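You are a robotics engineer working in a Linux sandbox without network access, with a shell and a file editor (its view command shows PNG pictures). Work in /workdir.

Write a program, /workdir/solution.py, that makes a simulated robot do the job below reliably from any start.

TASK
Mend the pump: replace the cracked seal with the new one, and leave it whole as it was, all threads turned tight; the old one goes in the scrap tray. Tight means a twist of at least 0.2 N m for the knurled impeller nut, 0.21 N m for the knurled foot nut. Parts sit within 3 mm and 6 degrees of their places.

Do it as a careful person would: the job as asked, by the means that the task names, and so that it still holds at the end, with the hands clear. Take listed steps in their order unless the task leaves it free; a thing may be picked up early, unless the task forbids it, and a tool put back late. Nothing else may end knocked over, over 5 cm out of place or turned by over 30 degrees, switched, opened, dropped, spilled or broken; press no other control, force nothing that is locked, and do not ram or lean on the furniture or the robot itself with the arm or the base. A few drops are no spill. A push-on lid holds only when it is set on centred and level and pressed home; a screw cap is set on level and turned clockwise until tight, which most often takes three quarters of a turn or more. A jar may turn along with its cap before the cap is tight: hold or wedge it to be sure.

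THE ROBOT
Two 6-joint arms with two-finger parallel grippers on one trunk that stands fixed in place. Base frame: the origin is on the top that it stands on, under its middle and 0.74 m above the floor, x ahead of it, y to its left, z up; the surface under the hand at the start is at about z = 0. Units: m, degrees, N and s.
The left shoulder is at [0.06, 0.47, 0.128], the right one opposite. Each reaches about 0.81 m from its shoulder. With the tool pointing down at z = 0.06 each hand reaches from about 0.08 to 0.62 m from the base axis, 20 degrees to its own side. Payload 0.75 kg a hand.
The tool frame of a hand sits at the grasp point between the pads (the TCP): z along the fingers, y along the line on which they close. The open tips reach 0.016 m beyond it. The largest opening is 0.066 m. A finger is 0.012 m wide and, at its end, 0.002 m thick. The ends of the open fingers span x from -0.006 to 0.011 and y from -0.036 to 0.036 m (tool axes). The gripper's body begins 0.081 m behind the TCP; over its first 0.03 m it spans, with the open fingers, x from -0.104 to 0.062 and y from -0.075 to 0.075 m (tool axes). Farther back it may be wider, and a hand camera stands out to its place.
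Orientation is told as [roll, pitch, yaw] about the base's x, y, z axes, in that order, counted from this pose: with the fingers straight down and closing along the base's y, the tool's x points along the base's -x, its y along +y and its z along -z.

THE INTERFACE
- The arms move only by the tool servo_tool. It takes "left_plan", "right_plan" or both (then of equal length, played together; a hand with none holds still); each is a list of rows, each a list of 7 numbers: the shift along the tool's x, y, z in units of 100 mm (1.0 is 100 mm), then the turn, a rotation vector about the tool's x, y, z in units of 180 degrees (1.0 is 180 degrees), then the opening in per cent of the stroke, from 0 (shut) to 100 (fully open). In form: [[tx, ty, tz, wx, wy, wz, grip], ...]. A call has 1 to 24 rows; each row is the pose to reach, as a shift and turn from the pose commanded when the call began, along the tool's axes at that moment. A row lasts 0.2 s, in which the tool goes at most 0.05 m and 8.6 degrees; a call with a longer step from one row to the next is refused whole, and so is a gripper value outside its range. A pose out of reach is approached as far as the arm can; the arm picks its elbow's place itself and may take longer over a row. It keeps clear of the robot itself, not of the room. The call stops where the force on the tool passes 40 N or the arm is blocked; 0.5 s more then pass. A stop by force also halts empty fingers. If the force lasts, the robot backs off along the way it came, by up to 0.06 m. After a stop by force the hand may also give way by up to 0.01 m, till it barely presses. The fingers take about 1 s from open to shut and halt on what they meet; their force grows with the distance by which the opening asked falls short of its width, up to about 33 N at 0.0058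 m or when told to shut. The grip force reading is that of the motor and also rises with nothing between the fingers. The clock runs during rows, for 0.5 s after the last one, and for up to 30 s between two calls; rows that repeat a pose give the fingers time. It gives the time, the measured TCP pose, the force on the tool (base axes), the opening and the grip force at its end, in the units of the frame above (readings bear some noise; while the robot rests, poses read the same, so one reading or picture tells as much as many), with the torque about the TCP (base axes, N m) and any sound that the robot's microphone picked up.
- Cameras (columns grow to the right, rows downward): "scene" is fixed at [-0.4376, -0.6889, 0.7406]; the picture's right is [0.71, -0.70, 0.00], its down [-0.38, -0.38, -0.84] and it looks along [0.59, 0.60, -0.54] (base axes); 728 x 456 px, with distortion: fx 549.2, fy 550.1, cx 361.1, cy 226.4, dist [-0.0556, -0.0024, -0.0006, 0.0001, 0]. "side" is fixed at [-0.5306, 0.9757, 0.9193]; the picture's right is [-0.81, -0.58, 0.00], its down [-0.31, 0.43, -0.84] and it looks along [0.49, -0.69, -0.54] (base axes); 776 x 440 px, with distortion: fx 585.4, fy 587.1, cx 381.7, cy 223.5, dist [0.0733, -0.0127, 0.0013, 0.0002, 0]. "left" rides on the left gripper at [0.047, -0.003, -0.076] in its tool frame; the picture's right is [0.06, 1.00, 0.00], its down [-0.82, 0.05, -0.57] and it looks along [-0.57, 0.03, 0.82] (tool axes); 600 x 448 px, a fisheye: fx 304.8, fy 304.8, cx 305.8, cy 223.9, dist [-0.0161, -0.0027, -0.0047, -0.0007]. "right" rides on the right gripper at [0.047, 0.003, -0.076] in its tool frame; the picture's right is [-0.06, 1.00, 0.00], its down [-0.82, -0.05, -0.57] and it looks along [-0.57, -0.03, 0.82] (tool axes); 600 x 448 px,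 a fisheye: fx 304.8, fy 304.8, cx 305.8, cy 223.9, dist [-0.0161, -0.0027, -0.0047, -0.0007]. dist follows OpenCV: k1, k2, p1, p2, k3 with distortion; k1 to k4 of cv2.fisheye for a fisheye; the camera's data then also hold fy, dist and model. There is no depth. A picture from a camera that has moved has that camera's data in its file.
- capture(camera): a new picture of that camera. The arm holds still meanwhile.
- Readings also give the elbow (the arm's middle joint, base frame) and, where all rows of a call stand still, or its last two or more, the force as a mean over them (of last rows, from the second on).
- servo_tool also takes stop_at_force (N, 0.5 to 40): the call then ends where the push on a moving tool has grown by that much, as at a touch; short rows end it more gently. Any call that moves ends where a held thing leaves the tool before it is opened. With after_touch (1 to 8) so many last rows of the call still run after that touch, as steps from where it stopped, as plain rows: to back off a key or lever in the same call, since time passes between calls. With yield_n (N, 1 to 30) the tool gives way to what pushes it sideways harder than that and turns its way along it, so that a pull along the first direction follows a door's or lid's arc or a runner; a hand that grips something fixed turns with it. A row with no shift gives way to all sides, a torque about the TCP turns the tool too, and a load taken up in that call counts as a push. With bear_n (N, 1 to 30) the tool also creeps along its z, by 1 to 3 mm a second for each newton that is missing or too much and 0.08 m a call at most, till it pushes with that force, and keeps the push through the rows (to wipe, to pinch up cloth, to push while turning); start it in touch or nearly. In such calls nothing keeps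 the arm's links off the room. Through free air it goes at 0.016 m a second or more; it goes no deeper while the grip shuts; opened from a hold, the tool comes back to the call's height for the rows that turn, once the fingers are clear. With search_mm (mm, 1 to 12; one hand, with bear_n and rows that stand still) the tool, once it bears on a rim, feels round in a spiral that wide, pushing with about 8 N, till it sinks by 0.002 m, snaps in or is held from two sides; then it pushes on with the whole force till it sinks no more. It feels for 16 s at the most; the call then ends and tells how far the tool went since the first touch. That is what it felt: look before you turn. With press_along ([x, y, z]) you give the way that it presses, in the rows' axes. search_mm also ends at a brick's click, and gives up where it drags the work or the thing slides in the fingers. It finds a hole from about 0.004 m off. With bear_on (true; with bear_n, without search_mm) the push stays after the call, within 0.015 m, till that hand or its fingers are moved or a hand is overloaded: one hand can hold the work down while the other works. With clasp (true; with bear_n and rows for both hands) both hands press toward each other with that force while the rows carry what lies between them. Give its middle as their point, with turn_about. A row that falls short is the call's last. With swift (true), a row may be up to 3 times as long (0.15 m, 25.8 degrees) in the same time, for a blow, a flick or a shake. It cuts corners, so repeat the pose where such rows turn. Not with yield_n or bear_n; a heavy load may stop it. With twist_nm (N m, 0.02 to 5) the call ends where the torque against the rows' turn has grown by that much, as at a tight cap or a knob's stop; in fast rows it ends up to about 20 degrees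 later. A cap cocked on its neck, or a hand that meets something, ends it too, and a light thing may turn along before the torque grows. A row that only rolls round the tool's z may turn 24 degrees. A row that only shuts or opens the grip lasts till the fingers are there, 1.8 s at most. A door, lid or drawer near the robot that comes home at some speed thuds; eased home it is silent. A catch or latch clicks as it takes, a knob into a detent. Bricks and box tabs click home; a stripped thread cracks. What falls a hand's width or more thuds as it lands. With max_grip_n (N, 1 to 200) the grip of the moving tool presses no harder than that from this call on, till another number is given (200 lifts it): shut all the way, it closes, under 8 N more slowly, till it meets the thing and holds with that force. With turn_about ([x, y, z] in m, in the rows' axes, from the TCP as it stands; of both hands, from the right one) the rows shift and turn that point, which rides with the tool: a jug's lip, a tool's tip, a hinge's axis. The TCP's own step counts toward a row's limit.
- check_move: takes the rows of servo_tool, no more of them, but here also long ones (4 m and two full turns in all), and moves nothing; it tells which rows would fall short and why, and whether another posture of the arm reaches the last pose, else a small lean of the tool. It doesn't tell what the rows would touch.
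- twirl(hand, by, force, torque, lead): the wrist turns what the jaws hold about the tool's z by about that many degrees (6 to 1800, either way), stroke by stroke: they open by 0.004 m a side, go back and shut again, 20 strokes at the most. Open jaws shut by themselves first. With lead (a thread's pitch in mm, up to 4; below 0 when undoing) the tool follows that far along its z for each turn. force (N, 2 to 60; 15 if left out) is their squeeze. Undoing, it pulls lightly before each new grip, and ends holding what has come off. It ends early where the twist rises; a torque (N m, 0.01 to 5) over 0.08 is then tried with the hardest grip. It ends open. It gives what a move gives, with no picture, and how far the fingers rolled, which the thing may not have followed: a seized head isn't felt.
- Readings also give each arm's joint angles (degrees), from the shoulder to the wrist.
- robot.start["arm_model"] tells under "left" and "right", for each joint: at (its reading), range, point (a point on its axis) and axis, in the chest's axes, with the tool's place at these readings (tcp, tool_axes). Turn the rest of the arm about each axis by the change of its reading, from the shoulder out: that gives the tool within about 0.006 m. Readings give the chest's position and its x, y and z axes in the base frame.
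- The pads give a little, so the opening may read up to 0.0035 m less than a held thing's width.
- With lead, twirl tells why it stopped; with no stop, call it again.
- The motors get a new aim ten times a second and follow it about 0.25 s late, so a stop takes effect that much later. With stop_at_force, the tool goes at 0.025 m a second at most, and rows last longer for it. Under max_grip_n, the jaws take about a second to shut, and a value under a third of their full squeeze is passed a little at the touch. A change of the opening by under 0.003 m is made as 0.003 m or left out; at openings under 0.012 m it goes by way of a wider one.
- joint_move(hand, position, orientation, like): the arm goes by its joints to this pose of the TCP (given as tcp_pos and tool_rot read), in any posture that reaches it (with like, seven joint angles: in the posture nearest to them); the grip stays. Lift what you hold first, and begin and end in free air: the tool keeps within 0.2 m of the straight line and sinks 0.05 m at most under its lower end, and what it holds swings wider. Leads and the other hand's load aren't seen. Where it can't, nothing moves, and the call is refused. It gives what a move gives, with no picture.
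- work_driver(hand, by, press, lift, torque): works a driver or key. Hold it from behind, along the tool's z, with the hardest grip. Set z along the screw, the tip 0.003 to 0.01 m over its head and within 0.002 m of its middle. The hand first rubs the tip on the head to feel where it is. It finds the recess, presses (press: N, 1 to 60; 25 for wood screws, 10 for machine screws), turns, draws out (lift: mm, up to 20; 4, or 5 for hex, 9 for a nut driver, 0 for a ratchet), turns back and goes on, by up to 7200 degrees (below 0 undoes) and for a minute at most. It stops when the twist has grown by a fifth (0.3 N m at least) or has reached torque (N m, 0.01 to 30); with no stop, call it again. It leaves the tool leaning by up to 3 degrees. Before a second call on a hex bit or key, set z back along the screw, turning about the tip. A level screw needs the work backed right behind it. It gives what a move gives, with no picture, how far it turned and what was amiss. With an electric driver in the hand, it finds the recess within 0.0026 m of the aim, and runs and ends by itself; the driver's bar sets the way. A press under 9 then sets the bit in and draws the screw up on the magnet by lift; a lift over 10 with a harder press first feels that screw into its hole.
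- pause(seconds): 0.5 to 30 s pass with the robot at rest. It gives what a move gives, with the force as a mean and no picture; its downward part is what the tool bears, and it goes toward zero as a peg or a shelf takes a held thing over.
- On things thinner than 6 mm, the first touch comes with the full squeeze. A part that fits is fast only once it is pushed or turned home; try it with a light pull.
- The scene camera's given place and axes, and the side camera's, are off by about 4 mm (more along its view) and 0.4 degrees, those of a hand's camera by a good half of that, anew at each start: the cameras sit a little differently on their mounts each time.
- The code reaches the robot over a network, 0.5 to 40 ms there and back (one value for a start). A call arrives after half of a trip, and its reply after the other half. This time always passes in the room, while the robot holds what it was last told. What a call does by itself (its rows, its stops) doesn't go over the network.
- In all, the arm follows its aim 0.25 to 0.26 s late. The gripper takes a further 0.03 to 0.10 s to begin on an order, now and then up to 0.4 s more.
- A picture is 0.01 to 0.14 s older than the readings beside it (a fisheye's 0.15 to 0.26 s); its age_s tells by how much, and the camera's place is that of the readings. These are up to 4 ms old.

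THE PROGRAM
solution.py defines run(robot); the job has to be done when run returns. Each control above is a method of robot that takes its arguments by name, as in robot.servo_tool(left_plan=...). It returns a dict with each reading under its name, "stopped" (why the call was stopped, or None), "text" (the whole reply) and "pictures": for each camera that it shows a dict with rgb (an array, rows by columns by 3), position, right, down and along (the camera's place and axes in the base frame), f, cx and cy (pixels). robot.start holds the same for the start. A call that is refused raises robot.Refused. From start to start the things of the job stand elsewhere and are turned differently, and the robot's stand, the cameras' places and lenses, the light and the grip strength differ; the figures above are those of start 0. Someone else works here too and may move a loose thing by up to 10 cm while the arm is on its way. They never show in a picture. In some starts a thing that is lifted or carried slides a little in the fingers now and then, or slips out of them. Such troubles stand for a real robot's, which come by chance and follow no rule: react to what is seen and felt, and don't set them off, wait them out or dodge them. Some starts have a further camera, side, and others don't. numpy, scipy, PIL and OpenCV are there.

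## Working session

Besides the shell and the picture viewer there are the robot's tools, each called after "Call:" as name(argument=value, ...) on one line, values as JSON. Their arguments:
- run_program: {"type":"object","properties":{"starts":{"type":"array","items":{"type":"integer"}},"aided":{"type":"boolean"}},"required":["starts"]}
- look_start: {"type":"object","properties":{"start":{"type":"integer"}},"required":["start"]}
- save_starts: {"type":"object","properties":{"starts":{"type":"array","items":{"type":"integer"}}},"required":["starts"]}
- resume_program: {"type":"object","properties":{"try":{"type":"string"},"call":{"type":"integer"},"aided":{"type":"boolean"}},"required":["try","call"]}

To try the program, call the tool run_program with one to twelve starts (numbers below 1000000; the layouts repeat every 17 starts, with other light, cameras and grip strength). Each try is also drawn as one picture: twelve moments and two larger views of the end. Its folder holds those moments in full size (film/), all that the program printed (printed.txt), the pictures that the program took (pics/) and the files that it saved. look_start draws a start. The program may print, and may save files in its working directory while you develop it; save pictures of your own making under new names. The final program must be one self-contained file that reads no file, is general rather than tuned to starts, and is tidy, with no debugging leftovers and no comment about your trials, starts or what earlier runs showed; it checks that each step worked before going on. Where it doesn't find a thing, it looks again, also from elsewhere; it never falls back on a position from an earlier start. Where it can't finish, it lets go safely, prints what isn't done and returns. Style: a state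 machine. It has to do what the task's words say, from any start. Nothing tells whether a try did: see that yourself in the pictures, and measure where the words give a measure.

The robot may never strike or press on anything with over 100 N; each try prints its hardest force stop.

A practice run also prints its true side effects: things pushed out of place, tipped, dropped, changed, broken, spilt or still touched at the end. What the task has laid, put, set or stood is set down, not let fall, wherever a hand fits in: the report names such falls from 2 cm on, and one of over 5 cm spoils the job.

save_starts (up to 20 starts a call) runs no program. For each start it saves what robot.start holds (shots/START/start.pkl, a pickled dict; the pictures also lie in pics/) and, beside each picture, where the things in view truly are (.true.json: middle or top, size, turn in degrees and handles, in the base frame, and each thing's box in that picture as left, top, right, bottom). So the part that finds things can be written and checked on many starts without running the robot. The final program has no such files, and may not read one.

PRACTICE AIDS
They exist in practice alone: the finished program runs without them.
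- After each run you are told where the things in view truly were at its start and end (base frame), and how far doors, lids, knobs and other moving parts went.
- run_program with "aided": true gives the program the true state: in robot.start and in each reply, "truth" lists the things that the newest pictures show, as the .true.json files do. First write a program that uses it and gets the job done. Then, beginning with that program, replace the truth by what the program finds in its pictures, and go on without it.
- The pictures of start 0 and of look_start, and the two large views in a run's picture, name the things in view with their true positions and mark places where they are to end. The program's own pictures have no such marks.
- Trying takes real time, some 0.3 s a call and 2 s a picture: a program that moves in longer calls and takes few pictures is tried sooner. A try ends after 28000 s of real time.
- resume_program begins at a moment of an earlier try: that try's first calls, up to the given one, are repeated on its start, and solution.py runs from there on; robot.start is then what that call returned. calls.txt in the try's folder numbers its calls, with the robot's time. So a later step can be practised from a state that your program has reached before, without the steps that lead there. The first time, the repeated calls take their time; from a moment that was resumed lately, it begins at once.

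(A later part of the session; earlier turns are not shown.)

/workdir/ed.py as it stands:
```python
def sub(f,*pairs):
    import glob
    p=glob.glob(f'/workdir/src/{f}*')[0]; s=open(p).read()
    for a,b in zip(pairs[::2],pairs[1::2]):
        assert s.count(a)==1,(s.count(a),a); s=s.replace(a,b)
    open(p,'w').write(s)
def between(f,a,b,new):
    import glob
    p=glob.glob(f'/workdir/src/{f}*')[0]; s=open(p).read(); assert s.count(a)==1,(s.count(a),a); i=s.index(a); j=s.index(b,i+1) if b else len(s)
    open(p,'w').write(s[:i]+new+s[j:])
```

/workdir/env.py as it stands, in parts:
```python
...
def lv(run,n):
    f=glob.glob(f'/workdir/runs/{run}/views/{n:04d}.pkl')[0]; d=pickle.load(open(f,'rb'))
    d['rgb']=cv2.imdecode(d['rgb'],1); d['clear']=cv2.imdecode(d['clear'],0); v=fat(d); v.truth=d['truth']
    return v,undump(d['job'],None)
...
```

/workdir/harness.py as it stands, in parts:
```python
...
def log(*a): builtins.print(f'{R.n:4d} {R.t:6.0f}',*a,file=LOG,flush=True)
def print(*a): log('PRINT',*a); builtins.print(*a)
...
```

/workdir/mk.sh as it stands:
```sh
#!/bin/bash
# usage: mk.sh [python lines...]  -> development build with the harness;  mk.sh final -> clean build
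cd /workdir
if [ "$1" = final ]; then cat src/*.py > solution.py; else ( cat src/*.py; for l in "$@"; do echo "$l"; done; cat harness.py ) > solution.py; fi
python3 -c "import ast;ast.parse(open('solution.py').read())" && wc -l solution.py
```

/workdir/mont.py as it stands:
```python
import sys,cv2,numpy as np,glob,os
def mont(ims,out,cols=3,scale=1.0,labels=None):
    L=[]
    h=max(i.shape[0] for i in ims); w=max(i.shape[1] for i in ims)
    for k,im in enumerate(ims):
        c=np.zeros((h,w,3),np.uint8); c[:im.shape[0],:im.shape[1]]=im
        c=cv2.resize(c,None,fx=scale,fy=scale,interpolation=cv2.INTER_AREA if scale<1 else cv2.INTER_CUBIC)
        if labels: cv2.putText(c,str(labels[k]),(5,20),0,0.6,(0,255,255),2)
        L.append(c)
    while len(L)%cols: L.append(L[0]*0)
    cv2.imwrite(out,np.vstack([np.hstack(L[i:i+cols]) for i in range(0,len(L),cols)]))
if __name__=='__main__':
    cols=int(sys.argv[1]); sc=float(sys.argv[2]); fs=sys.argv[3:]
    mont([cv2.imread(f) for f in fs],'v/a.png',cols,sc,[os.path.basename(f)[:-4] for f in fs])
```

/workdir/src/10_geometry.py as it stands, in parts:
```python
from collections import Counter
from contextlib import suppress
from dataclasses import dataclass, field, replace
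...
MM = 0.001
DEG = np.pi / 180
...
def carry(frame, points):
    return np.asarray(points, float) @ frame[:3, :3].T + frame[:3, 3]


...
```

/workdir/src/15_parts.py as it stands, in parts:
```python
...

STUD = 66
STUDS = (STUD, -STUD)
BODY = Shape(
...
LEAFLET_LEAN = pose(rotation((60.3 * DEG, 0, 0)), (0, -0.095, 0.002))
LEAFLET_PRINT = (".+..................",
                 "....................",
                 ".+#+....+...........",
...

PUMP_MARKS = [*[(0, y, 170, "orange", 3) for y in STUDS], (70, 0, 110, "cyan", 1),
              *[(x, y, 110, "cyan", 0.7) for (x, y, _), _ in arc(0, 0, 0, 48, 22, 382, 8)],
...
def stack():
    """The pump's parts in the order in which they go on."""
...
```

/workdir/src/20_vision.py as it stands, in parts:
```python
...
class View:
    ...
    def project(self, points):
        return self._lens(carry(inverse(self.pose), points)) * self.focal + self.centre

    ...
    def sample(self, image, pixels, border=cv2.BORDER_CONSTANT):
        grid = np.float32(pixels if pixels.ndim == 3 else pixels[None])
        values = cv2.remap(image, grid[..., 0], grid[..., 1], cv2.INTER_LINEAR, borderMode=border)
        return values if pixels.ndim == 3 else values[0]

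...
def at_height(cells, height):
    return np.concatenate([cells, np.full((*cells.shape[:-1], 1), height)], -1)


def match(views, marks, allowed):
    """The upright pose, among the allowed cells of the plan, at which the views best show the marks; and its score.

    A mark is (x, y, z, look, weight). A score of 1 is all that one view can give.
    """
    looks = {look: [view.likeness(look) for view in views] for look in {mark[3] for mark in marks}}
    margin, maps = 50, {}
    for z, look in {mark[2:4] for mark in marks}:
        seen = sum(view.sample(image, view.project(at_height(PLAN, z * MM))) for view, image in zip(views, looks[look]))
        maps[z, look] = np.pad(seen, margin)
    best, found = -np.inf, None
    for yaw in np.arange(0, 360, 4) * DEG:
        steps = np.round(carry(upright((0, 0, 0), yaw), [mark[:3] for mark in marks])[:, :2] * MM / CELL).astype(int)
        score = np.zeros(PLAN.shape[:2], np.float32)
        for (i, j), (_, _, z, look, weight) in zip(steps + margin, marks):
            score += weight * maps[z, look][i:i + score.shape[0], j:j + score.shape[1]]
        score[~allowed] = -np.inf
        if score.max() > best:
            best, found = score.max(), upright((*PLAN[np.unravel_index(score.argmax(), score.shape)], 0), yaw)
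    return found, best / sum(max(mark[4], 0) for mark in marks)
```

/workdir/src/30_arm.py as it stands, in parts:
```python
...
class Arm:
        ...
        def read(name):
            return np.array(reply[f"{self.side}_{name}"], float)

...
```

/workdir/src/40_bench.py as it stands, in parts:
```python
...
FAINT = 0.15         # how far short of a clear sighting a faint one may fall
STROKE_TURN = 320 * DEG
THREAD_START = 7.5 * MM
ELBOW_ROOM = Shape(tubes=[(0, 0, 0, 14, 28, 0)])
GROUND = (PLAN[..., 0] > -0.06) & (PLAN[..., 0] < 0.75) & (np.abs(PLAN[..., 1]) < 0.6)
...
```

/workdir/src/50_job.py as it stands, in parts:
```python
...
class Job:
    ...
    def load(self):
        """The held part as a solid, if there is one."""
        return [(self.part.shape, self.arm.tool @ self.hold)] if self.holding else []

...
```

Call:
run_program(starts=[115,116,117,118,119,120,121,122,123,124,125,126])

```text
start 115: the program ran to its end; ended at 1324 s after 978 calls; force stops 0; side effects: none; picture: runs/039_start115/film.png
truly, at the start (base frame, m): new seal middle [0.156, -0.009, 0.007], turned -29.0 degrees; suction plate middle [0.145, 0.1, 0.134], turned -90.0 degrees; strainer basket middle [0.145, 0.1, 0.15], turned -90.0 degrees; stud spacer middle [0.145, 0.166, 0.137], turned -90.0 degrees; stud spacer middle [0.145, 0.034, 0.137], turned -90.0 degrees; knurled foot nut middle [0.145, 0.166, 0.161], turned -90.0 degrees; knurled foot nut middle [0.145, 0.034, 0.161], turned -90.0 degrees; scrap tray top [0.22, -0.16, 0.008], turned -90.0 degrees; drainage pump leaflet middle [0.512, 0.357, 0.133], turned -92.0 degrees; scrap tray middle [0.22, -0.16, 0.022], turned -90.0 degrees
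truly, at the end (base frame, m): suction plate middle [0.144, 0.1, 0.134], turned -90.0 degrees; strainer basket middle [0.145, 0.099, 0.15], turned -90.0 degrees; stud spacer middle [0.145, 0.165, 0.137], turned -92.0 degrees; stud spacer middle [0.144, 0.034, 0.137], turned -92.0 degrees; knurled foot nut middle [0.145, 0.166, 0.161], turned -158.0 degrees; knurled foot nut middle [0.145, 0.034, 0.161], turned -31.0 degrees; cracked seal middle [0.223, -0.159, 0.015], turned 40.0 degrees; scrap tray top [0.22, -0.16, 0.008], turned -90.0 degrees; drainage pump leaflet middle [0.512, 0.357, 0.133], turned -92.0 degrees
impeller nut: tightened to 0.33 N m
foot nut: tightened to 0.38 N m
foot nut: tightened to 0.41 N m
UNDONE 0 troubles 0 t 1324 real 1598

start 116: the program ran to its end; ended at 1367 s after 1049 calls; force stops 0; side effects: none; picture: runs/039_start116/film.png
truly, at the start (base frame, m): new seal middle [0.048, 0.132, 0.007], turned -8.0 degrees; suction plate middle [0.145, 0.1, 0.134], turned -90.0 degrees; strainer basket middle [0.145, 0.1, 0.15], turned -90.0 degrees; stud spacer middle [0.145, 0.166, 0.137], turned -90.0 degrees; stud spacer middle [0.145, 0.034, 0.137], turned -90.0 degrees; knurled foot nut middle [0.145, 0.166, 0.161], turned -90.0 degrees; knurled foot nut middle [0.145, 0.034, 0.161], turned -90.0 degrees; scrap tray top [0.22, -0.16, 0.008], turned -90.0 degrees; drainage pump leaflet middle [0.408, 0.295, 0.133], turned -96.0 degrees; scrap tray middle [0.22, -0.16, 0.022], turned -90.0 degrees
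truly, at the end (base frame, m): new seal middle [0.145, 0.099, 0.103], turned -7.0 degrees; suction plate middle [0.145, 0.1, 0.134], turned -89.0 degrees; strainer basket middle [0.145, 0.099, 0.15], turned -90.0 degrees; stud spacer middle [0.144, 0.166, 0.137], turned -91.0 degrees; stud spacer middle [0.145, 0.034, 0.137], turned -92.0 degrees; knurled foot nut middle [0.145, 0.166, 0.161], turned -34.0 degrees; knurled foot nut middle [0.145, 0.034, 0.161], turned -41.0 degrees; cracked seal middle [0.221, -0.159, 0.015], turned -47.0 degrees; scrap tray top [0.22, -0.16, 0.008], turned -90.0 degrees; drainage pump leaflet middle [0.408, 0.295, 0.133], turned -96.0 degrees; scrap tray middle [0.22, -0.16, 0.022], turned -90.0 degrees
fetch: the cracked seal is not where it was
impeller nut: tightened to 0.34 N m
foot nut: tightened to 0.37 N m
foot nut: tightened to 0.33 N m
UNDONE 0 troubles 1 t 1367 real 1772

start 117: the program ran to its end; ended at 1346 s after 999 calls; force stops 0; side effects: none; picture: runs/039_start117/film.png
truly, at the start (base frame, m): new seal middle [0.006, -0.195, 0.007], turned 39.0 degrees; suction plate middle [0.145, 0.1, 0.134], turned -90.0 degrees; strainer basket middle [0.145, 0.1, 0.15], turned -90.0 degrees; stud spacer middle [0.145, 0.166, 0.137], turned -90.0 degrees; stud spacer middle [0.145, 0.034, 0.137], turned -90.0 degrees; knurled foot nut middle [0.145, 0.166, 0.161], turned -90.0 degrees; knurled foot nut middle [0.145, 0.034, 0.161], turned -90.0 degrees; scrap tray top [0.175, -0.111, 0.008], turned 70.0 degrees; drainage pump leaflet middle [0.381, 0.384, 0.133], turned -69.0 degrees
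truly, at the end (base frame, m): new seal middle [0.145, 0.1, 0.103], turned -144.0 degrees; suction plate middle [0.145, 0.099, 0.134], turned -90.0 degrees; strainer basket middle [0.144, 0.1, 0.15], turned -90.0 degrees; stud spacer middle [0.144, 0.166, 0.137], turned -92.0 degrees; stud spacer middle [0.145, 0.034, 0.137], turned -89.0 degrees; knurled foot nut middle [0.145, 0.166, 0.161], turned -33.0 degrees; knurled foot nut middle [0.145, 0.034, 0.161], turned -25.0 degrees; cracked seal middle [0.171, -0.087, 0.015], turned -63.0 degrees; scrap tray top [0.175, -0.111, 0.008], turned 70.0 degrees; drainage pump leaflet middle [0.381, 0.384, 0.133], turned -69.0 degrees
impeller nut: tightened to 0.34 N m
foot nut: tightened to 0.35 N m
foot nut: tightened to 0.33 N m
UNDONE 0 troubles 0 t 1346 real 1709

start 118: the program ran to its end; ended at 1431 s after 1074 calls; force stops 0; side effects: none; picture: runs/039_start118/film.png
truly, at the start (base frame, m): new seal middle [0.119, -0.145, 0.007], turned 159.0 degrees; suction plate middle [0.145, 0.05, 0.134], turned -90.0 degrees; strainer basket middle [0.145, 0.05, 0.15], turned -90.0 degrees; stud spacer middle [0.145, 0.116, 0.137], turned -90.0 degrees; stud spacer middle [0.145, -0.016, 0.137], turned -90.0 degrees; knurled foot nut middle [0.145, 0.116, 0.161], turned -90.0 degrees; knurled foot nut middle [0.145, -0.016, 0.161], turned -90.0 degrees; scrap tray top [0.22, -0.21, 0.008], turned -90.0 degrees; scrap tray middle [0.22, -0.21, 0.022], turned -90.0 degrees; drainage pump leaflet middle [0.443, 0.346, 0.133], turned -100.0 degrees
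truly, at the end (base frame, m): new seal middle [0.145, 0.05, 0.103], turned 22.0 degrees; suction plate middle [0.145, 0.05, 0.134], turned -90.0 degrees; strainer basket middle [0.145, 0.05, 0.15], turned -90.0 degrees; stud spacer middle [0.145, 0.117, 0.137], turned -92.0 degrees; stud spacer middle [0.145, -0.017, 0.137], turned -88.0 degrees; knurled foot nut middle [0.145, 0.116, 0.161], turned -26.0 degrees; knurled foot nut middle [0.145, -0.016, 0.161], turned -39.0 degrees; cracked seal middle [0.223, -0.212, 0.015], turned 35.0 degrees; scrap tray top [0.22, -0.21, 0.008], turned -90.0 degrees; drainage pump leaflet middle [0.443, 0.346, 0.133], turned -100.0 degrees; scrap tray middle [0.22, -0.21, 0.022], turned -90.0 degrees
impeller nut: tightened to 0.35 N m
foot nut: tightened to 0.34 N m
foot nut: tightened to 0.48 N m
UNDONE 0 troubles 0 t 1431 real 1711

start 119: the program ran to its end; ended at 1322 s after 1003 calls; force stops 0; side effects: none; picture: runs/039_start119/film.png
truly, at the start (base frame, m): new seal middle [0.129, -0.019, 0.007], turned -75.0 degrees; suction plate middle [0.095, 0.1, 0.134], turned -90.0 degrees; strainer basket middle [0.095, 0.1, 0.15], turned -90.0 degrees; stud spacer middle [0.095, 0.166, 0.137], turned -90.0 degrees; stud spacer middle [0.095, 0.034, 0.137], turned -90.0 degrees; knurled foot nut middle [0.095, 0.166, 0.161], turned -90.0 degrees; knurled foot nut middle [0.095, 0.034, 0.161], turned -90.0 degrees; scrap tray top [0.06, -0.172, 0.008], turned 178.0 degrees; drainage pump leaflet middle [0.334, 0.3, 0.133], turned -96.0 degrees
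truly, at the end (base frame, m): new seal middle [0.095, 0.1, 0.103], turned -73.0 degrees; suction plate middle [0.095, 0.1, 0.134], turned -90.0 degrees; strainer basket middle [0.095, 0.099, 0.15], turned -90.0 degrees; stud spacer middle [0.095, 0.165, 0.137], turned -88.0 degrees; stud spacer middle [0.094, 0.034, 0.137], turned -92.0 degrees; knurled foot nut middle [0.095, 0.166, 0.161], turned -72.0 degrees; knurled foot nut middle [0.095, 0.034, 0.161], turned -23.0 degrees; cracked seal middle [0.061, -0.174, 0.015], turned 40.0 degrees; scrap tray top [0.06, -0.172, 0.008], turned 178.0 degrees; drainage pump leaflet middle [0.334, 0.3, 0.133], turned -96.0 degrees
impeller nut: tightened to 0.33 N m
foot nut: tightened to 0.33 N m
foot nut: tightened to 0.36 N m
UNDONE 0 troubles 0 t 1322 real 1631

start 120: the program ran to its end; ended at 1356 s after 997 calls; force stops 0; side effects: none; picture: runs/039_start120/film.png
truly, at the start (base frame, m): new seal middle [0.1, -0.162, 0.007], turned 75.0 degrees; suction plate middle [0.145, 0.0, 0.134], turned -90.0 degrees; strainer basket middle [0.145, 0.0, 0.15], turned -90.0 degrees; stud spacer middle [0.145, 0.066, 0.137], turned -90.0 degrees; stud spacer middle [0.145, -0.066, 0.137], turned -90.0 degrees; knurled foot nut middle [0.145, 0.066, 0.161], turned -90.0 degrees; knurled foot nut middle [0.145, -0.066, 0.161], turned -90.0 degrees; scrap tray top [0.22, -0.26, 0.008], turned -90.0 degrees; drainage pump leaflet middle [0.51, 0.341, 0.133], turned -89.0 degrees; scrap tray middle [0.22, -0.26, 0.022], turned -90.0 degrees
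truly, at the end (base frame, m): new seal middle [0.145, 0.0, 0.103], turned 76.0 degrees; suction plate middle [0.144, 0.0, 0.134], turned -90.0 degrees; strainer basket middle [0.144, 0.0, 0.15], turned -90.0 degrees; stud spacer middle [0.145, 0.066, 0.137], turned -95.0 degrees; stud spacer middle [0.144, -0.067, 0.137], turned -88.0 degrees; knurled foot nut middle [0.145, 0.066, 0.161], turned -28.0 degrees; knurled foot nut middle [0.145, -0.066, 0.161], turned -152.0 degrees; cracked seal middle [0.223, -0.26, 0.015], turned -117.0 degrees; scrap tray top [0.22, -0.26, 0.008], turned -90.0 degrees; drainage pump leaflet middle [0.51, 0.341, 0.133], turned -89.0 degrees; scrap tray middle [0.22, -0.26, 0.022], turned -90.0 degrees
fetch: the impeller is not where it was
impeller nut: tightened to 0.39 N m
foot nut: tightened to 0.34 N m
foot nut: tightened to 0.35 N m
UNDONE 0 troubles 1 t 1356 real 1733

start 121: the program ran to its end; ended at 1481 s after 1104 calls; force stops 0; side effects: none; picture: runs/039_start121/film.png
truly, at the start (base frame, m): new seal middle [0.115, -0.084, 0.007], turned 142.0 degrees; suction plate middle [0.145, 0.05, 0.134], turned -90.0 degrees; strainer basket middle [0.145, 0.05, 0.15], turned -90.0 degrees; stud spacer middle [0.145, 0.116, 0.137], turned -90.0 degrees; stud spacer middle [0.145, -0.016, 0.137], turned -90.0 degrees; knurled foot nut middle [0.145, 0.116, 0.161], turned -90.0 degrees; knurled foot nut middle [0.145, -0.016, 0.161], turned -90.0 degrees; scrap tray top [0.22, -0.21, 0.008], turned -90.0 degrees; scrap tray middle [0.22, -0.21, 0.022], turned -90.0 degrees; drainage pump leaflet middle [0.587, 0.232, 0.133], turned -92.0 degrees
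truly, at the end (base frame, m): new seal middle [0.145, 0.049, 0.103], turned 141.0 degrees; suction plate middle [0.144, 0.049, 0.134], turned -90.0 degrees; strainer basket middle [0.144, 0.049, 0.15], turned -90.0 degrees; stud spacer middle [0.144, 0.115, 0.137], turned -91.0 degrees; knurled foot nut middle [0.145, 0.116, 0.161], turned -31.0 degrees; knurled foot nut middle [0.145, -0.016, 0.161], turned -101.0 degrees; cracked seal middle [0.224, -0.206, 0.015], turned 17.0 degrees; scrap tray top [0.22, -0.21, 0.008], turned -90.0 degrees; scrap tray middle [0.22, -0.21, 0.022], turned -90.0 degrees; drainage pump leaflet middle [0.587, 0.232, 0.133], turned -92.0 degrees
impeller nut: tightened to 0.35 N m
fit: the suction plate misses its pin
foot nut: tightened to 0.37 N m
fetch: the foot nut is not where it was
screw_down: the foot nut does not catch its thread
fit: the foot nut has slid in the fingers
foot nut: tightened to 0.48 N m
UNDONE 0 troubles 4 t 1481 real 1856

start 122: the program ran to its end; ended at 1453 s after 1067 calls; force stops 0; side effects: none; picture: runs/039_start122/film.png
truly, at the start (base frame, m): new seal middle [0.042, -0.161, 0.007], turned -124.0 degrees; suction plate middle [0.145, 0.0, 0.134], turned -90.0 degrees; strainer basket middle [0.145, 0.0, 0.15], turned -90.0 degrees; stud spacer middle [0.145, 0.066, 0.137], turned -90.0 degrees; stud spacer middle [0.145, -0.066, 0.137], turned -90.0 degrees; knurled foot nut middle [0.145, 0.066, 0.161], turned -90.0 degrees; knurled foot nut middle [0.145, -0.066, 0.161], turned -90.0 degrees; scrap tray top [0.176, -0.213, 0.008], turned -80.0 degrees; scrap tray middle [0.176, -0.213, 0.022], turned -80.0 degrees; drainage pump leaflet middle [0.517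, 0.208, 0.133], turned -90.0 degrees
truly, at the end (base frame, m): new seal middle [0.145, 0.0, 0.103], turned -126.0 degrees; suction plate middle [0.144, -0.001, 0.134], turned -90.0 degrees; strainer basket middle [0.145, -0.001, 0.15], turned -90.0 degrees; stud spacer middle [0.144, 0.065, 0.137], turned -92.0 degrees; stud spacer middle [0.146, -0.065, 0.137], turned -67.0 degrees; knurled foot nut middle [0.145, 0.066, 0.161], turned -47.0 degrees; knurled foot nut middle [0.145, -0.066, 0.161], turned -29.0 degrees; cracked seal middle [0.181, -0.212, 0.015], turned -104.0 degrees; scrap tray top [0.176, -0.213, 0.008], turned -80.0 degrees; scrap tray middle [0.176, -0.213, 0.022], turned -80.0 degrees; drainage pump leaflet middle [0.517, 0.208, 0.133], turned -90.0 degrees
fit: the impeller nut has slid in the fingers
fit: stopped in row 4 (left hand): the held thing left the tool; the commanded pose is now the measured one
impeller nut: tightened to 0.42 N m
foot nut: tightened to 0.42 N m
foot nut: tightened to 0.33 N m
UNDONE 0 troubles 2 t 1453 real 1711

start 123: the program ran to its end; ended at 1499 s after 1117 calls; force stops 0; side effects: none; picture: runs/039_start123/film.png
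truly, at the start (base frame, m): new seal middle [0.065, -0.202, 0.007], turned 114.0 degrees; suction plate middle [0.145, 0.05, 0.134], turned -90.0 degrees; strainer basket middle [0.145, 0.05, 0.15], turned -90.0 degrees; stud spacer middle [0.145, 0.116, 0.137], turned -90.0 degrees; stud spacer middle [0.145, -0.016, 0.137], turned -90.0 degrees; knurled foot nut middle [0.145, 0.116, 0.161], turned -90.0 degrees; knurled foot nut middle [0.145, -0.016, 0.161], turned -90.0 degrees; scrap tray top [0.22, -0.21, 0.008], turned -90.0 degrees; scrap tray middle [0.22, -0.21, 0.022], turned -90.0 degrees; drainage pump leaflet middle [0.417, 0.267, 0.133], turned -101.0 degrees
truly, at the end (base frame, m): new seal middle [0.145, 0.05, 0.103], turned 105.0 degrees; suction plate middle [0.146, 0.049, 0.134], turned -90.0 degrees; strainer basket middle [0.146, 0.049, 0.15], turned -90.0 degrees; stud spacer middle [0.145, 0.116, 0.137], turned -91.0 degrees; stud spacer middle [0.145, -0.017, 0.137], turned -89.0 degrees; knurled foot nut middle [0.145, 0.116, 0.161], turned -38.0 degrees; knurled foot nut middle [0.145, -0.016, 0.161], turned -31.0 degrees; cracked seal middle [0.223, -0.212, 0.015], turned 37.0 degrees; scrap tray top [0.22, -0.21, 0.008], turned -90.0 degrees; drainage pump leaflet middle [0.417, 0.267, 0.133], turned -101.0 degrees; scrap tray middle [0.22, -0.21, 0.022], turned -90.0 degrees
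fetch: the new seal is not where it was
impeller nut: tightened to 0.35 N m
foot nut: tightened to 0.34 N m
foot nut: tightened to 0.38 N m
UNDONE 0 troubles 1 t 1500 real 1741

start 124: the program ran to its end; ended at 1293 s after 959 calls; force stops 0; side effects: none; picture: runs/039_start124/film.png
truly, at the start (base frame, m): new seal middle [0.124, 0.033, 0.007], turned 28.0 degrees; suction plate middle [0.145, 0.15, 0.134], turned -90.0 degrees; strainer basket middle [0.145, 0.15, 0.15], turned -90.0 degrees; stud spacer middle [0.145, 0.216, 0.137], turned -90.0 degrees; stud spacer middle [0.145, 0.084, 0.137], turned -90.0 degrees; knurled foot nut middle [0.145, 0.216, 0.161], turned -90.0 degrees; knurled foot nut middle [0.145, 0.084, 0.161], turned -90.0 degrees; scrap tray top [0.22, -0.11, 0.008], turned -90.0 degrees; drainage pump leaflet middle [0.547, 0.376, 0.133], turned -97.0 degrees
truly, at the end (base frame, m): new seal middle [0.145, 0.15, 0.103], turned 28.0 degrees; suction plate middle [0.145, 0.149, 0.134], turned -90.0 degrees; strainer basket middle [0.145, 0.149, 0.15], turned -90.0 degrees; stud spacer middle [0.145, 0.215, 0.137], turned -91.0 degrees; stud spacer middle [0.144, 0.084, 0.137], turned -91.0 degrees; knurled foot nut middle [0.145, 0.216, 0.161], turned -44.0 degrees; knurled foot nut middle [0.145, 0.084, 0.161], turned -25.0 degrees; cracked seal middle [0.222, -0.071, 0.015], turned 55.0 degrees; scrap tray top [0.22, -0.11, 0.008], turned -90.0 degrees; drainage pump leaflet middle [0.547, 0.376, 0.133], turned -97.0 degrees
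impeller nut: tightened to 0.43 N m
foot nut: tightened to 0.43 N m
foot nut: tightened to 0.33 N m
UNDONE 0 troubles 0 t 1293 real 1549

start 125: the program ran to its end; ended at 1425 s after 1046 calls; force stops 0; side effects: none; picture: runs/039_start125/film.png
truly, at the start (base frame, m): new seal middle [0.011, -0.202, 0.007], turned -144.0 degrees; suction plate middle [0.145, 0.1, 0.134], turned -90.0 degrees; strainer basket middle [0.145, 0.1, 0.15], turned -90.0 degrees; stud spacer middle [0.145, 0.166, 0.137], turned -90.0 degrees; stud spacer middle [0.145, 0.034, 0.137], turned -90.0 degrees; knurled foot nut middle [0.145, 0.166, 0.161], turned -90.0 degrees; knurled foot nut middle [0.145, 0.034, 0.161], turned -90.0 degrees; scrap tray top [0.179, -0.095, 0.008], turned 76.0 degrees; drainage pump leaflet middle [0.6, 0.321, 0.133], turned -75.0 degrees
truly, at the end (base frame, m): new seal middle [0.145, 0.1, 0.103], turned 36.0 degrees; suction plate middle [0.144, 0.099, 0.134], turned -90.0 degrees; strainer basket middle [0.145, 0.101, 0.15], turned -90.0 degrees; stud spacer middle [0.144, 0.166, 0.137], turned -92.0 degrees; stud spacer middle [0.144, 0.034, 0.137], turned -92.0 degrees; knurled foot nut middle [0.145, 0.166, 0.161], turned -42.0 degrees; knurled foot nut middle [0.145, 0.034, 0.161], turned -156.0 degrees; cracked seal middle [0.181, -0.096, 0.015], turned 48.0 degrees; scrap tray top [0.179, -0.095, 0.008], turned 76.0 degrees; drainage pump leaflet middle [0.6, 0.321, 0.133], turned -75.0 degrees
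impeller nut: tightened to 0.34 N m
foot nut: tightened to 0.46 N m
foot nut: tightened to 0.33 N m
UNDONE 0 troubles 0 t 1425 real 1716

start 126: the program ran to its end; ended at 1271 s after 954 calls; force stops 0; side effects: none; picture: runs/039_start126/film.png
truly, at the start (base frame, m): new seal middle [0.245, -0.016, 0.007], turned 109.0 degrees; suction plate middle [0.145, 0.1, 0.134], turned -90.0 degrees; strainer basket middle [0.145, 0.1, 0.15], turned -90.0 degrees; stud spacer middle [0.145, 0.166, 0.137], turned -90.0 degrees; stud spacer middle [0.145, 0.034, 0.137], turned -90.0 degrees; knurled foot nut middle [0.145, 0.166, 0.161], turned -90.0 degrees; knurled foot nut middle [0.145, 0.034, 0.161], turned -90.0 degrees; scrap tray top [0.22, -0.16, 0.008], turned -90.0 degrees; drainage pump leaflet middle [0.431, 0.428, 0.133], turned -87.0 degrees; scrap tray middle [0.22, -0.16, 0.022], turned -90.0 degrees
truly, at the end (base frame, m): new seal middle [0.145, 0.1, 0.103], turned 113.0 degrees; suction plate middle [0.145, 0.099, 0.134], turned -90.0 degrees; strainer basket middle [0.145, 0.099, 0.15], turned -90.0 degrees; stud spacer middle [0.145, 0.165, 0.137], turned -94.0 degrees; stud spacer middle [0.145, 0.033, 0.137], turned -90.0 degrees; knurled foot nut middle [0.145, 0.166, 0.161], turned -34.0 degrees; knurled foot nut middle [0.145, 0.034, 0.161], turned -46.0 degrees; cracked seal middle [0.222, -0.159, 0.015], turned 29.0 degrees; scrap tray top [0.22, -0.16, 0.008], turned -90.0 degrees; drainage pump leaflet middle [0.431, 0.428, 0.133], turned -87.0 degrees
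impeller nut: tightened to 0.32 N m
foot nut: tightened to 0.40 N m
foot nut: tightened to 0.35 N m
UNDONE 0 troubles 0 t 1272 real 1523
```

```bash
cd /workdir && ls shots/0 shots/0/pics; python3 - <<'EOF'
import json,glob
for f in glob.glob('shots/0/pics/*scene*.true.json')+glob.glob('shots/0/*scene*.true.json'):
    d=json.load(open(f)); 
    for t in (d if isinstance(d,list) else d.get('things',[d])): print(json.dumps(t)[:330])
EOF
cat > z9.py <<'EOF'
exec(open('env.py').read())
ims=[];lab=[]
for run in sys.argv[1:]:
    L=open(f'runs/{run}/log.txt').read().split('\n')
    def look_after(key,last=False):
        ii=[i for i,l in enumerate(L) if key in l]; i=ii[-1] if last else ii[0]
        return int(next(l for l in L[i:] if ' look ' in l).split()[0])
    for n in (look_after('== UNSCREW impeller nut'),look_after('== CHECK impeller nut',True)):
        v,j=lv(run,n); g=np.stack(np.meshgrid(np.linspace(-.045,.045,240),np.linspace(.045,-.045,240)),-1)
        P=carry(j.bench.pump,at_height(g,.118).reshape(-1,3)).reshape(240,240,3)
        ims.append(v.sample(np.ascontiguousarray(v.rgb[:,:,::-1]),v.project(P))); lab.append(run[-3:])
mont(ims,'v/a.png',6,1.0,lab)
EOF
python3 z9.py 039_start115 039_start116 039_start117 039_start118 039_start119 039_start120 039_start121 039_start122 039_start123
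```

```text
shots/0:
pics
start.pkl

shots/0/pics:
000_left.json
000_left.png
000_left.true.json
000_right.json
000_right.png
000_right.true.json
000_scene.json
000_scene.png
000_scene.true.json
000_side.json
000_side.png
000_side.true.json
{"name": "new seal", "centre": [0.129, -0.019, 0.007], "size": [0.03, 0.03, 0.014], "yaw": -75.0, "tilt": 0, "foot_top_z": [0.0, 0.014], "box": [321, 292, 336, 306]}
{"name": "suction plate", "centre": [0.095, 0.1, 0.134], "size": [0.154, 0.104, 0.02], "yaw": -90.0, "tilt": 0, "foot_top_z": [0.124, 0.144], "box": [250, 220, 302, 252]}
{"name": "strainer basket", "centre": [0.095, 0.1, 0.15], "size": [0.154, 0.092, 0.039], "yaw": -90.0, "tilt": 0, "foot_top_z": [0.13, 0.169], "box": [251, 211, 301, 246]}
{"name": "stud spacer", "centre": [0.095, 0.166, 0.137], "size": [0.018, 0.018, 0.014], "yaw": -90.0, "tilt": 0, "foot_top_z": [0.13, 0.144]}
{"name": "stud spacer", "centre": [0.095, 0.034, 0.137], "size": [0.018, 0.018, 0.014], "yaw": -90.0, "tilt": 0, "foot_top_z": [0.13, 0.144], "box": [292, 243, 301, 248]}
{"name": "knurled foot nut", "centre": [0.095, 0.166, 0.161], "size": [0.028, 0.028, 0.026], "yaw": -90.0, "tilt": 0, "foot_top_z": [0.148, 0.174], "box": [248, 199, 263, 215]}
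{"name": "knurled foot nut", "centre": [0.095, 0.034, 0.161], "size": [0.028, 0.028, 0.026], "yaw": -90.0, "tilt": 0, "foot_top_z": [0.148, 0.174], "box": [287, 224, 303, 241]}
{"name": "scrap tray", "top": [0.06, -0.172, 0.008], "size": [0.164, 0.114], "yaw": 178.0}
{"name": "drainage pump leaflet", "centre": [0.334, 0.3, 0.133], "size": [0.42, 0.193, 0.265], "yaw": -96.0, "tilt": 0, "foot_top_z": [0.0, 0.265], "box": [238, 87, 387, 260]}
```

View /workdir/v/a.png

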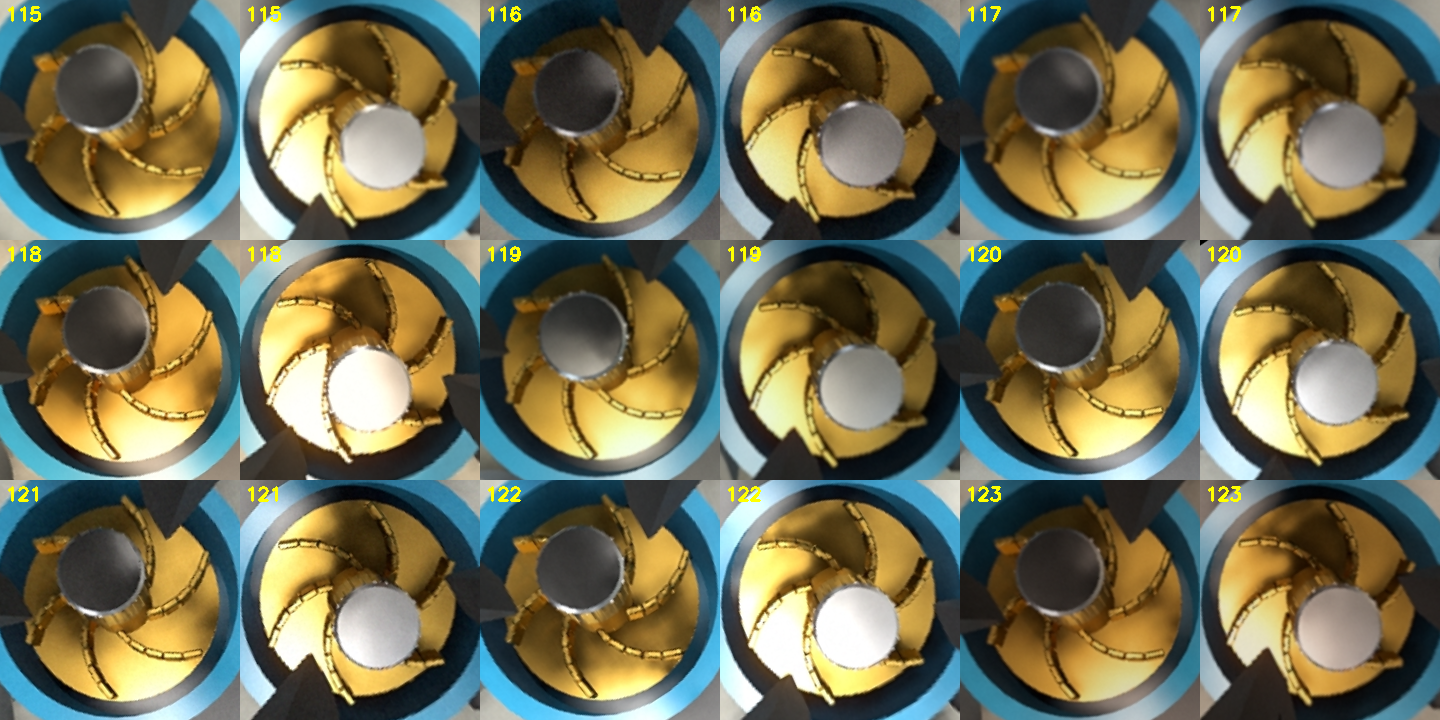

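```bash
cd /workdir && cp -r src src_039 && cat > e1.py <<'EOF'
from ed import *
sub('10','from collections import Counter\n','''"""Replace the cracked seal of a drainage pump, with two arms.

The pump is stripped from the top down, each part being stood on the bench; the cracked seal goes into the scrap
tray, and the pump is built up again round the new one. Things are found by fitting outline models to the hand
cameras' pictures, and the same fits correct the arms' readings. Job is the state machine, Bench knows where
everything is and plans round it, and Arm moves one arm.
"""
from collections import Counter
''')
sub('15','''LEAFLET_PRINT = (".+..................",
''','''LEAFLET_PRINT = (".+..................",  # how much ink each patch of the sheet has
''','''PUMP_MARKS = [''','''# Patches of colour by which things are first found: (x, y, z, look, weight).
PUMP_MARKS = [''','''STUD = 66
''','''STUD = 66  # from the pump's axis to each stud
''')
sub('20','''    """The upright pose, among the allowed cells of the plan, at which the views best show the marks; and its score.

    A mark is (x, y, z, look, weight). A score of 1 is all that one view can give.
''','''    """The upright pose, among the allowed cells of the plan, at which the views best show the marks; and its score.

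    A score of 1 is all that one view can give.
''')
sub('40','''STROKE_TURN = 320 * DEG
THREAD_START = 7.5 * MM
''','''STROKE_TURN = 320 * DEG  # how far the wrist turns a nut with one grip
THREAD_START = 7.5 * MM  # how far above its seat a nut meets its thread
''')
EOF
python3 e1.py; python3 lint.py; ./mk.sh; grep -h -B3 "left the tool" runs/038_start114/log.txt runs/039_start122/log.txt | grep -E "==|!!" | cut -c1-120; grep -E "==|PRINT|find" runs/039_start121/log.txt | awk '$1>930' | cut -c1-130
```

```text
2091 solution.py
 353    539 == PARK suction plate [563s]
 355    544    !! servo_tool heard: thud
 355    544    !! servo_tool stopped in row 16 (left hand): the held thing left the tool; the commanded pose is now the 
 626    868 == FIT impeller nut [947s]
 627    870    !! servo_tool heard: thud
 627    870    !! servo_tool stopped in row 4 (left hand): the held thing left the tool; the commanded pose is now the m
 934   1233 PRINT foot nut: tightened to 0.37 N m
 934   1233 == CHECK foot nut [1533s]
 938   1236 == FETCH foot nut [1540s]
 945   1246 PRINT fetch: the foot nut is not where it was
 945   1246 == RECOVER foot nut [1551s]
 947   1248 == SEARCH foot nut [1553s]
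 951   1252     find foot nut 951 [  89. -169.   13.] 0 merit 0.26 0.78 0.76 clutter 0.00
 955   1268     find foot nut 955 [  89. -170.   13.] 0 merit 0.25 0.76 0.64 clutter 0.00
 955   1268 == FETCH foot nut [1583s]
 971   1289 == FIT foot nut [1608s]
 989   1308 == SCREW_DOWN foot nut [1641s]
 992   1313 PRINT screw_down: the foot nut does not catch its thread
 992   1313 == RECOVER foot nut [1649s]
 994   1315 == FIT foot nut [1651s]
1002   1329 PRINT fit: the foot nut has slid in the fingers
1002   1329 == RECOVER foot nut [1670s]
1004   1331 == PARK foot nut [1673s]
1020   1353 == FETCH foot nut [1705s]
1035   1368 == FIT foot nut [1723s]
1055   1391 == SCREW_DOWN foot nut [1756s]
1092   1466 == TIGHTEN foot nut [1840s]
1099   1474 PRINT foot nut: tightened to 0.48 N m
1099   1474 == CHECK foot nut [1849s]
1103   1477 == WITHDRAW None [1854s]
1104   1481 PRINT UNDONE 0 troubles 4 t 1481 real 1856
```

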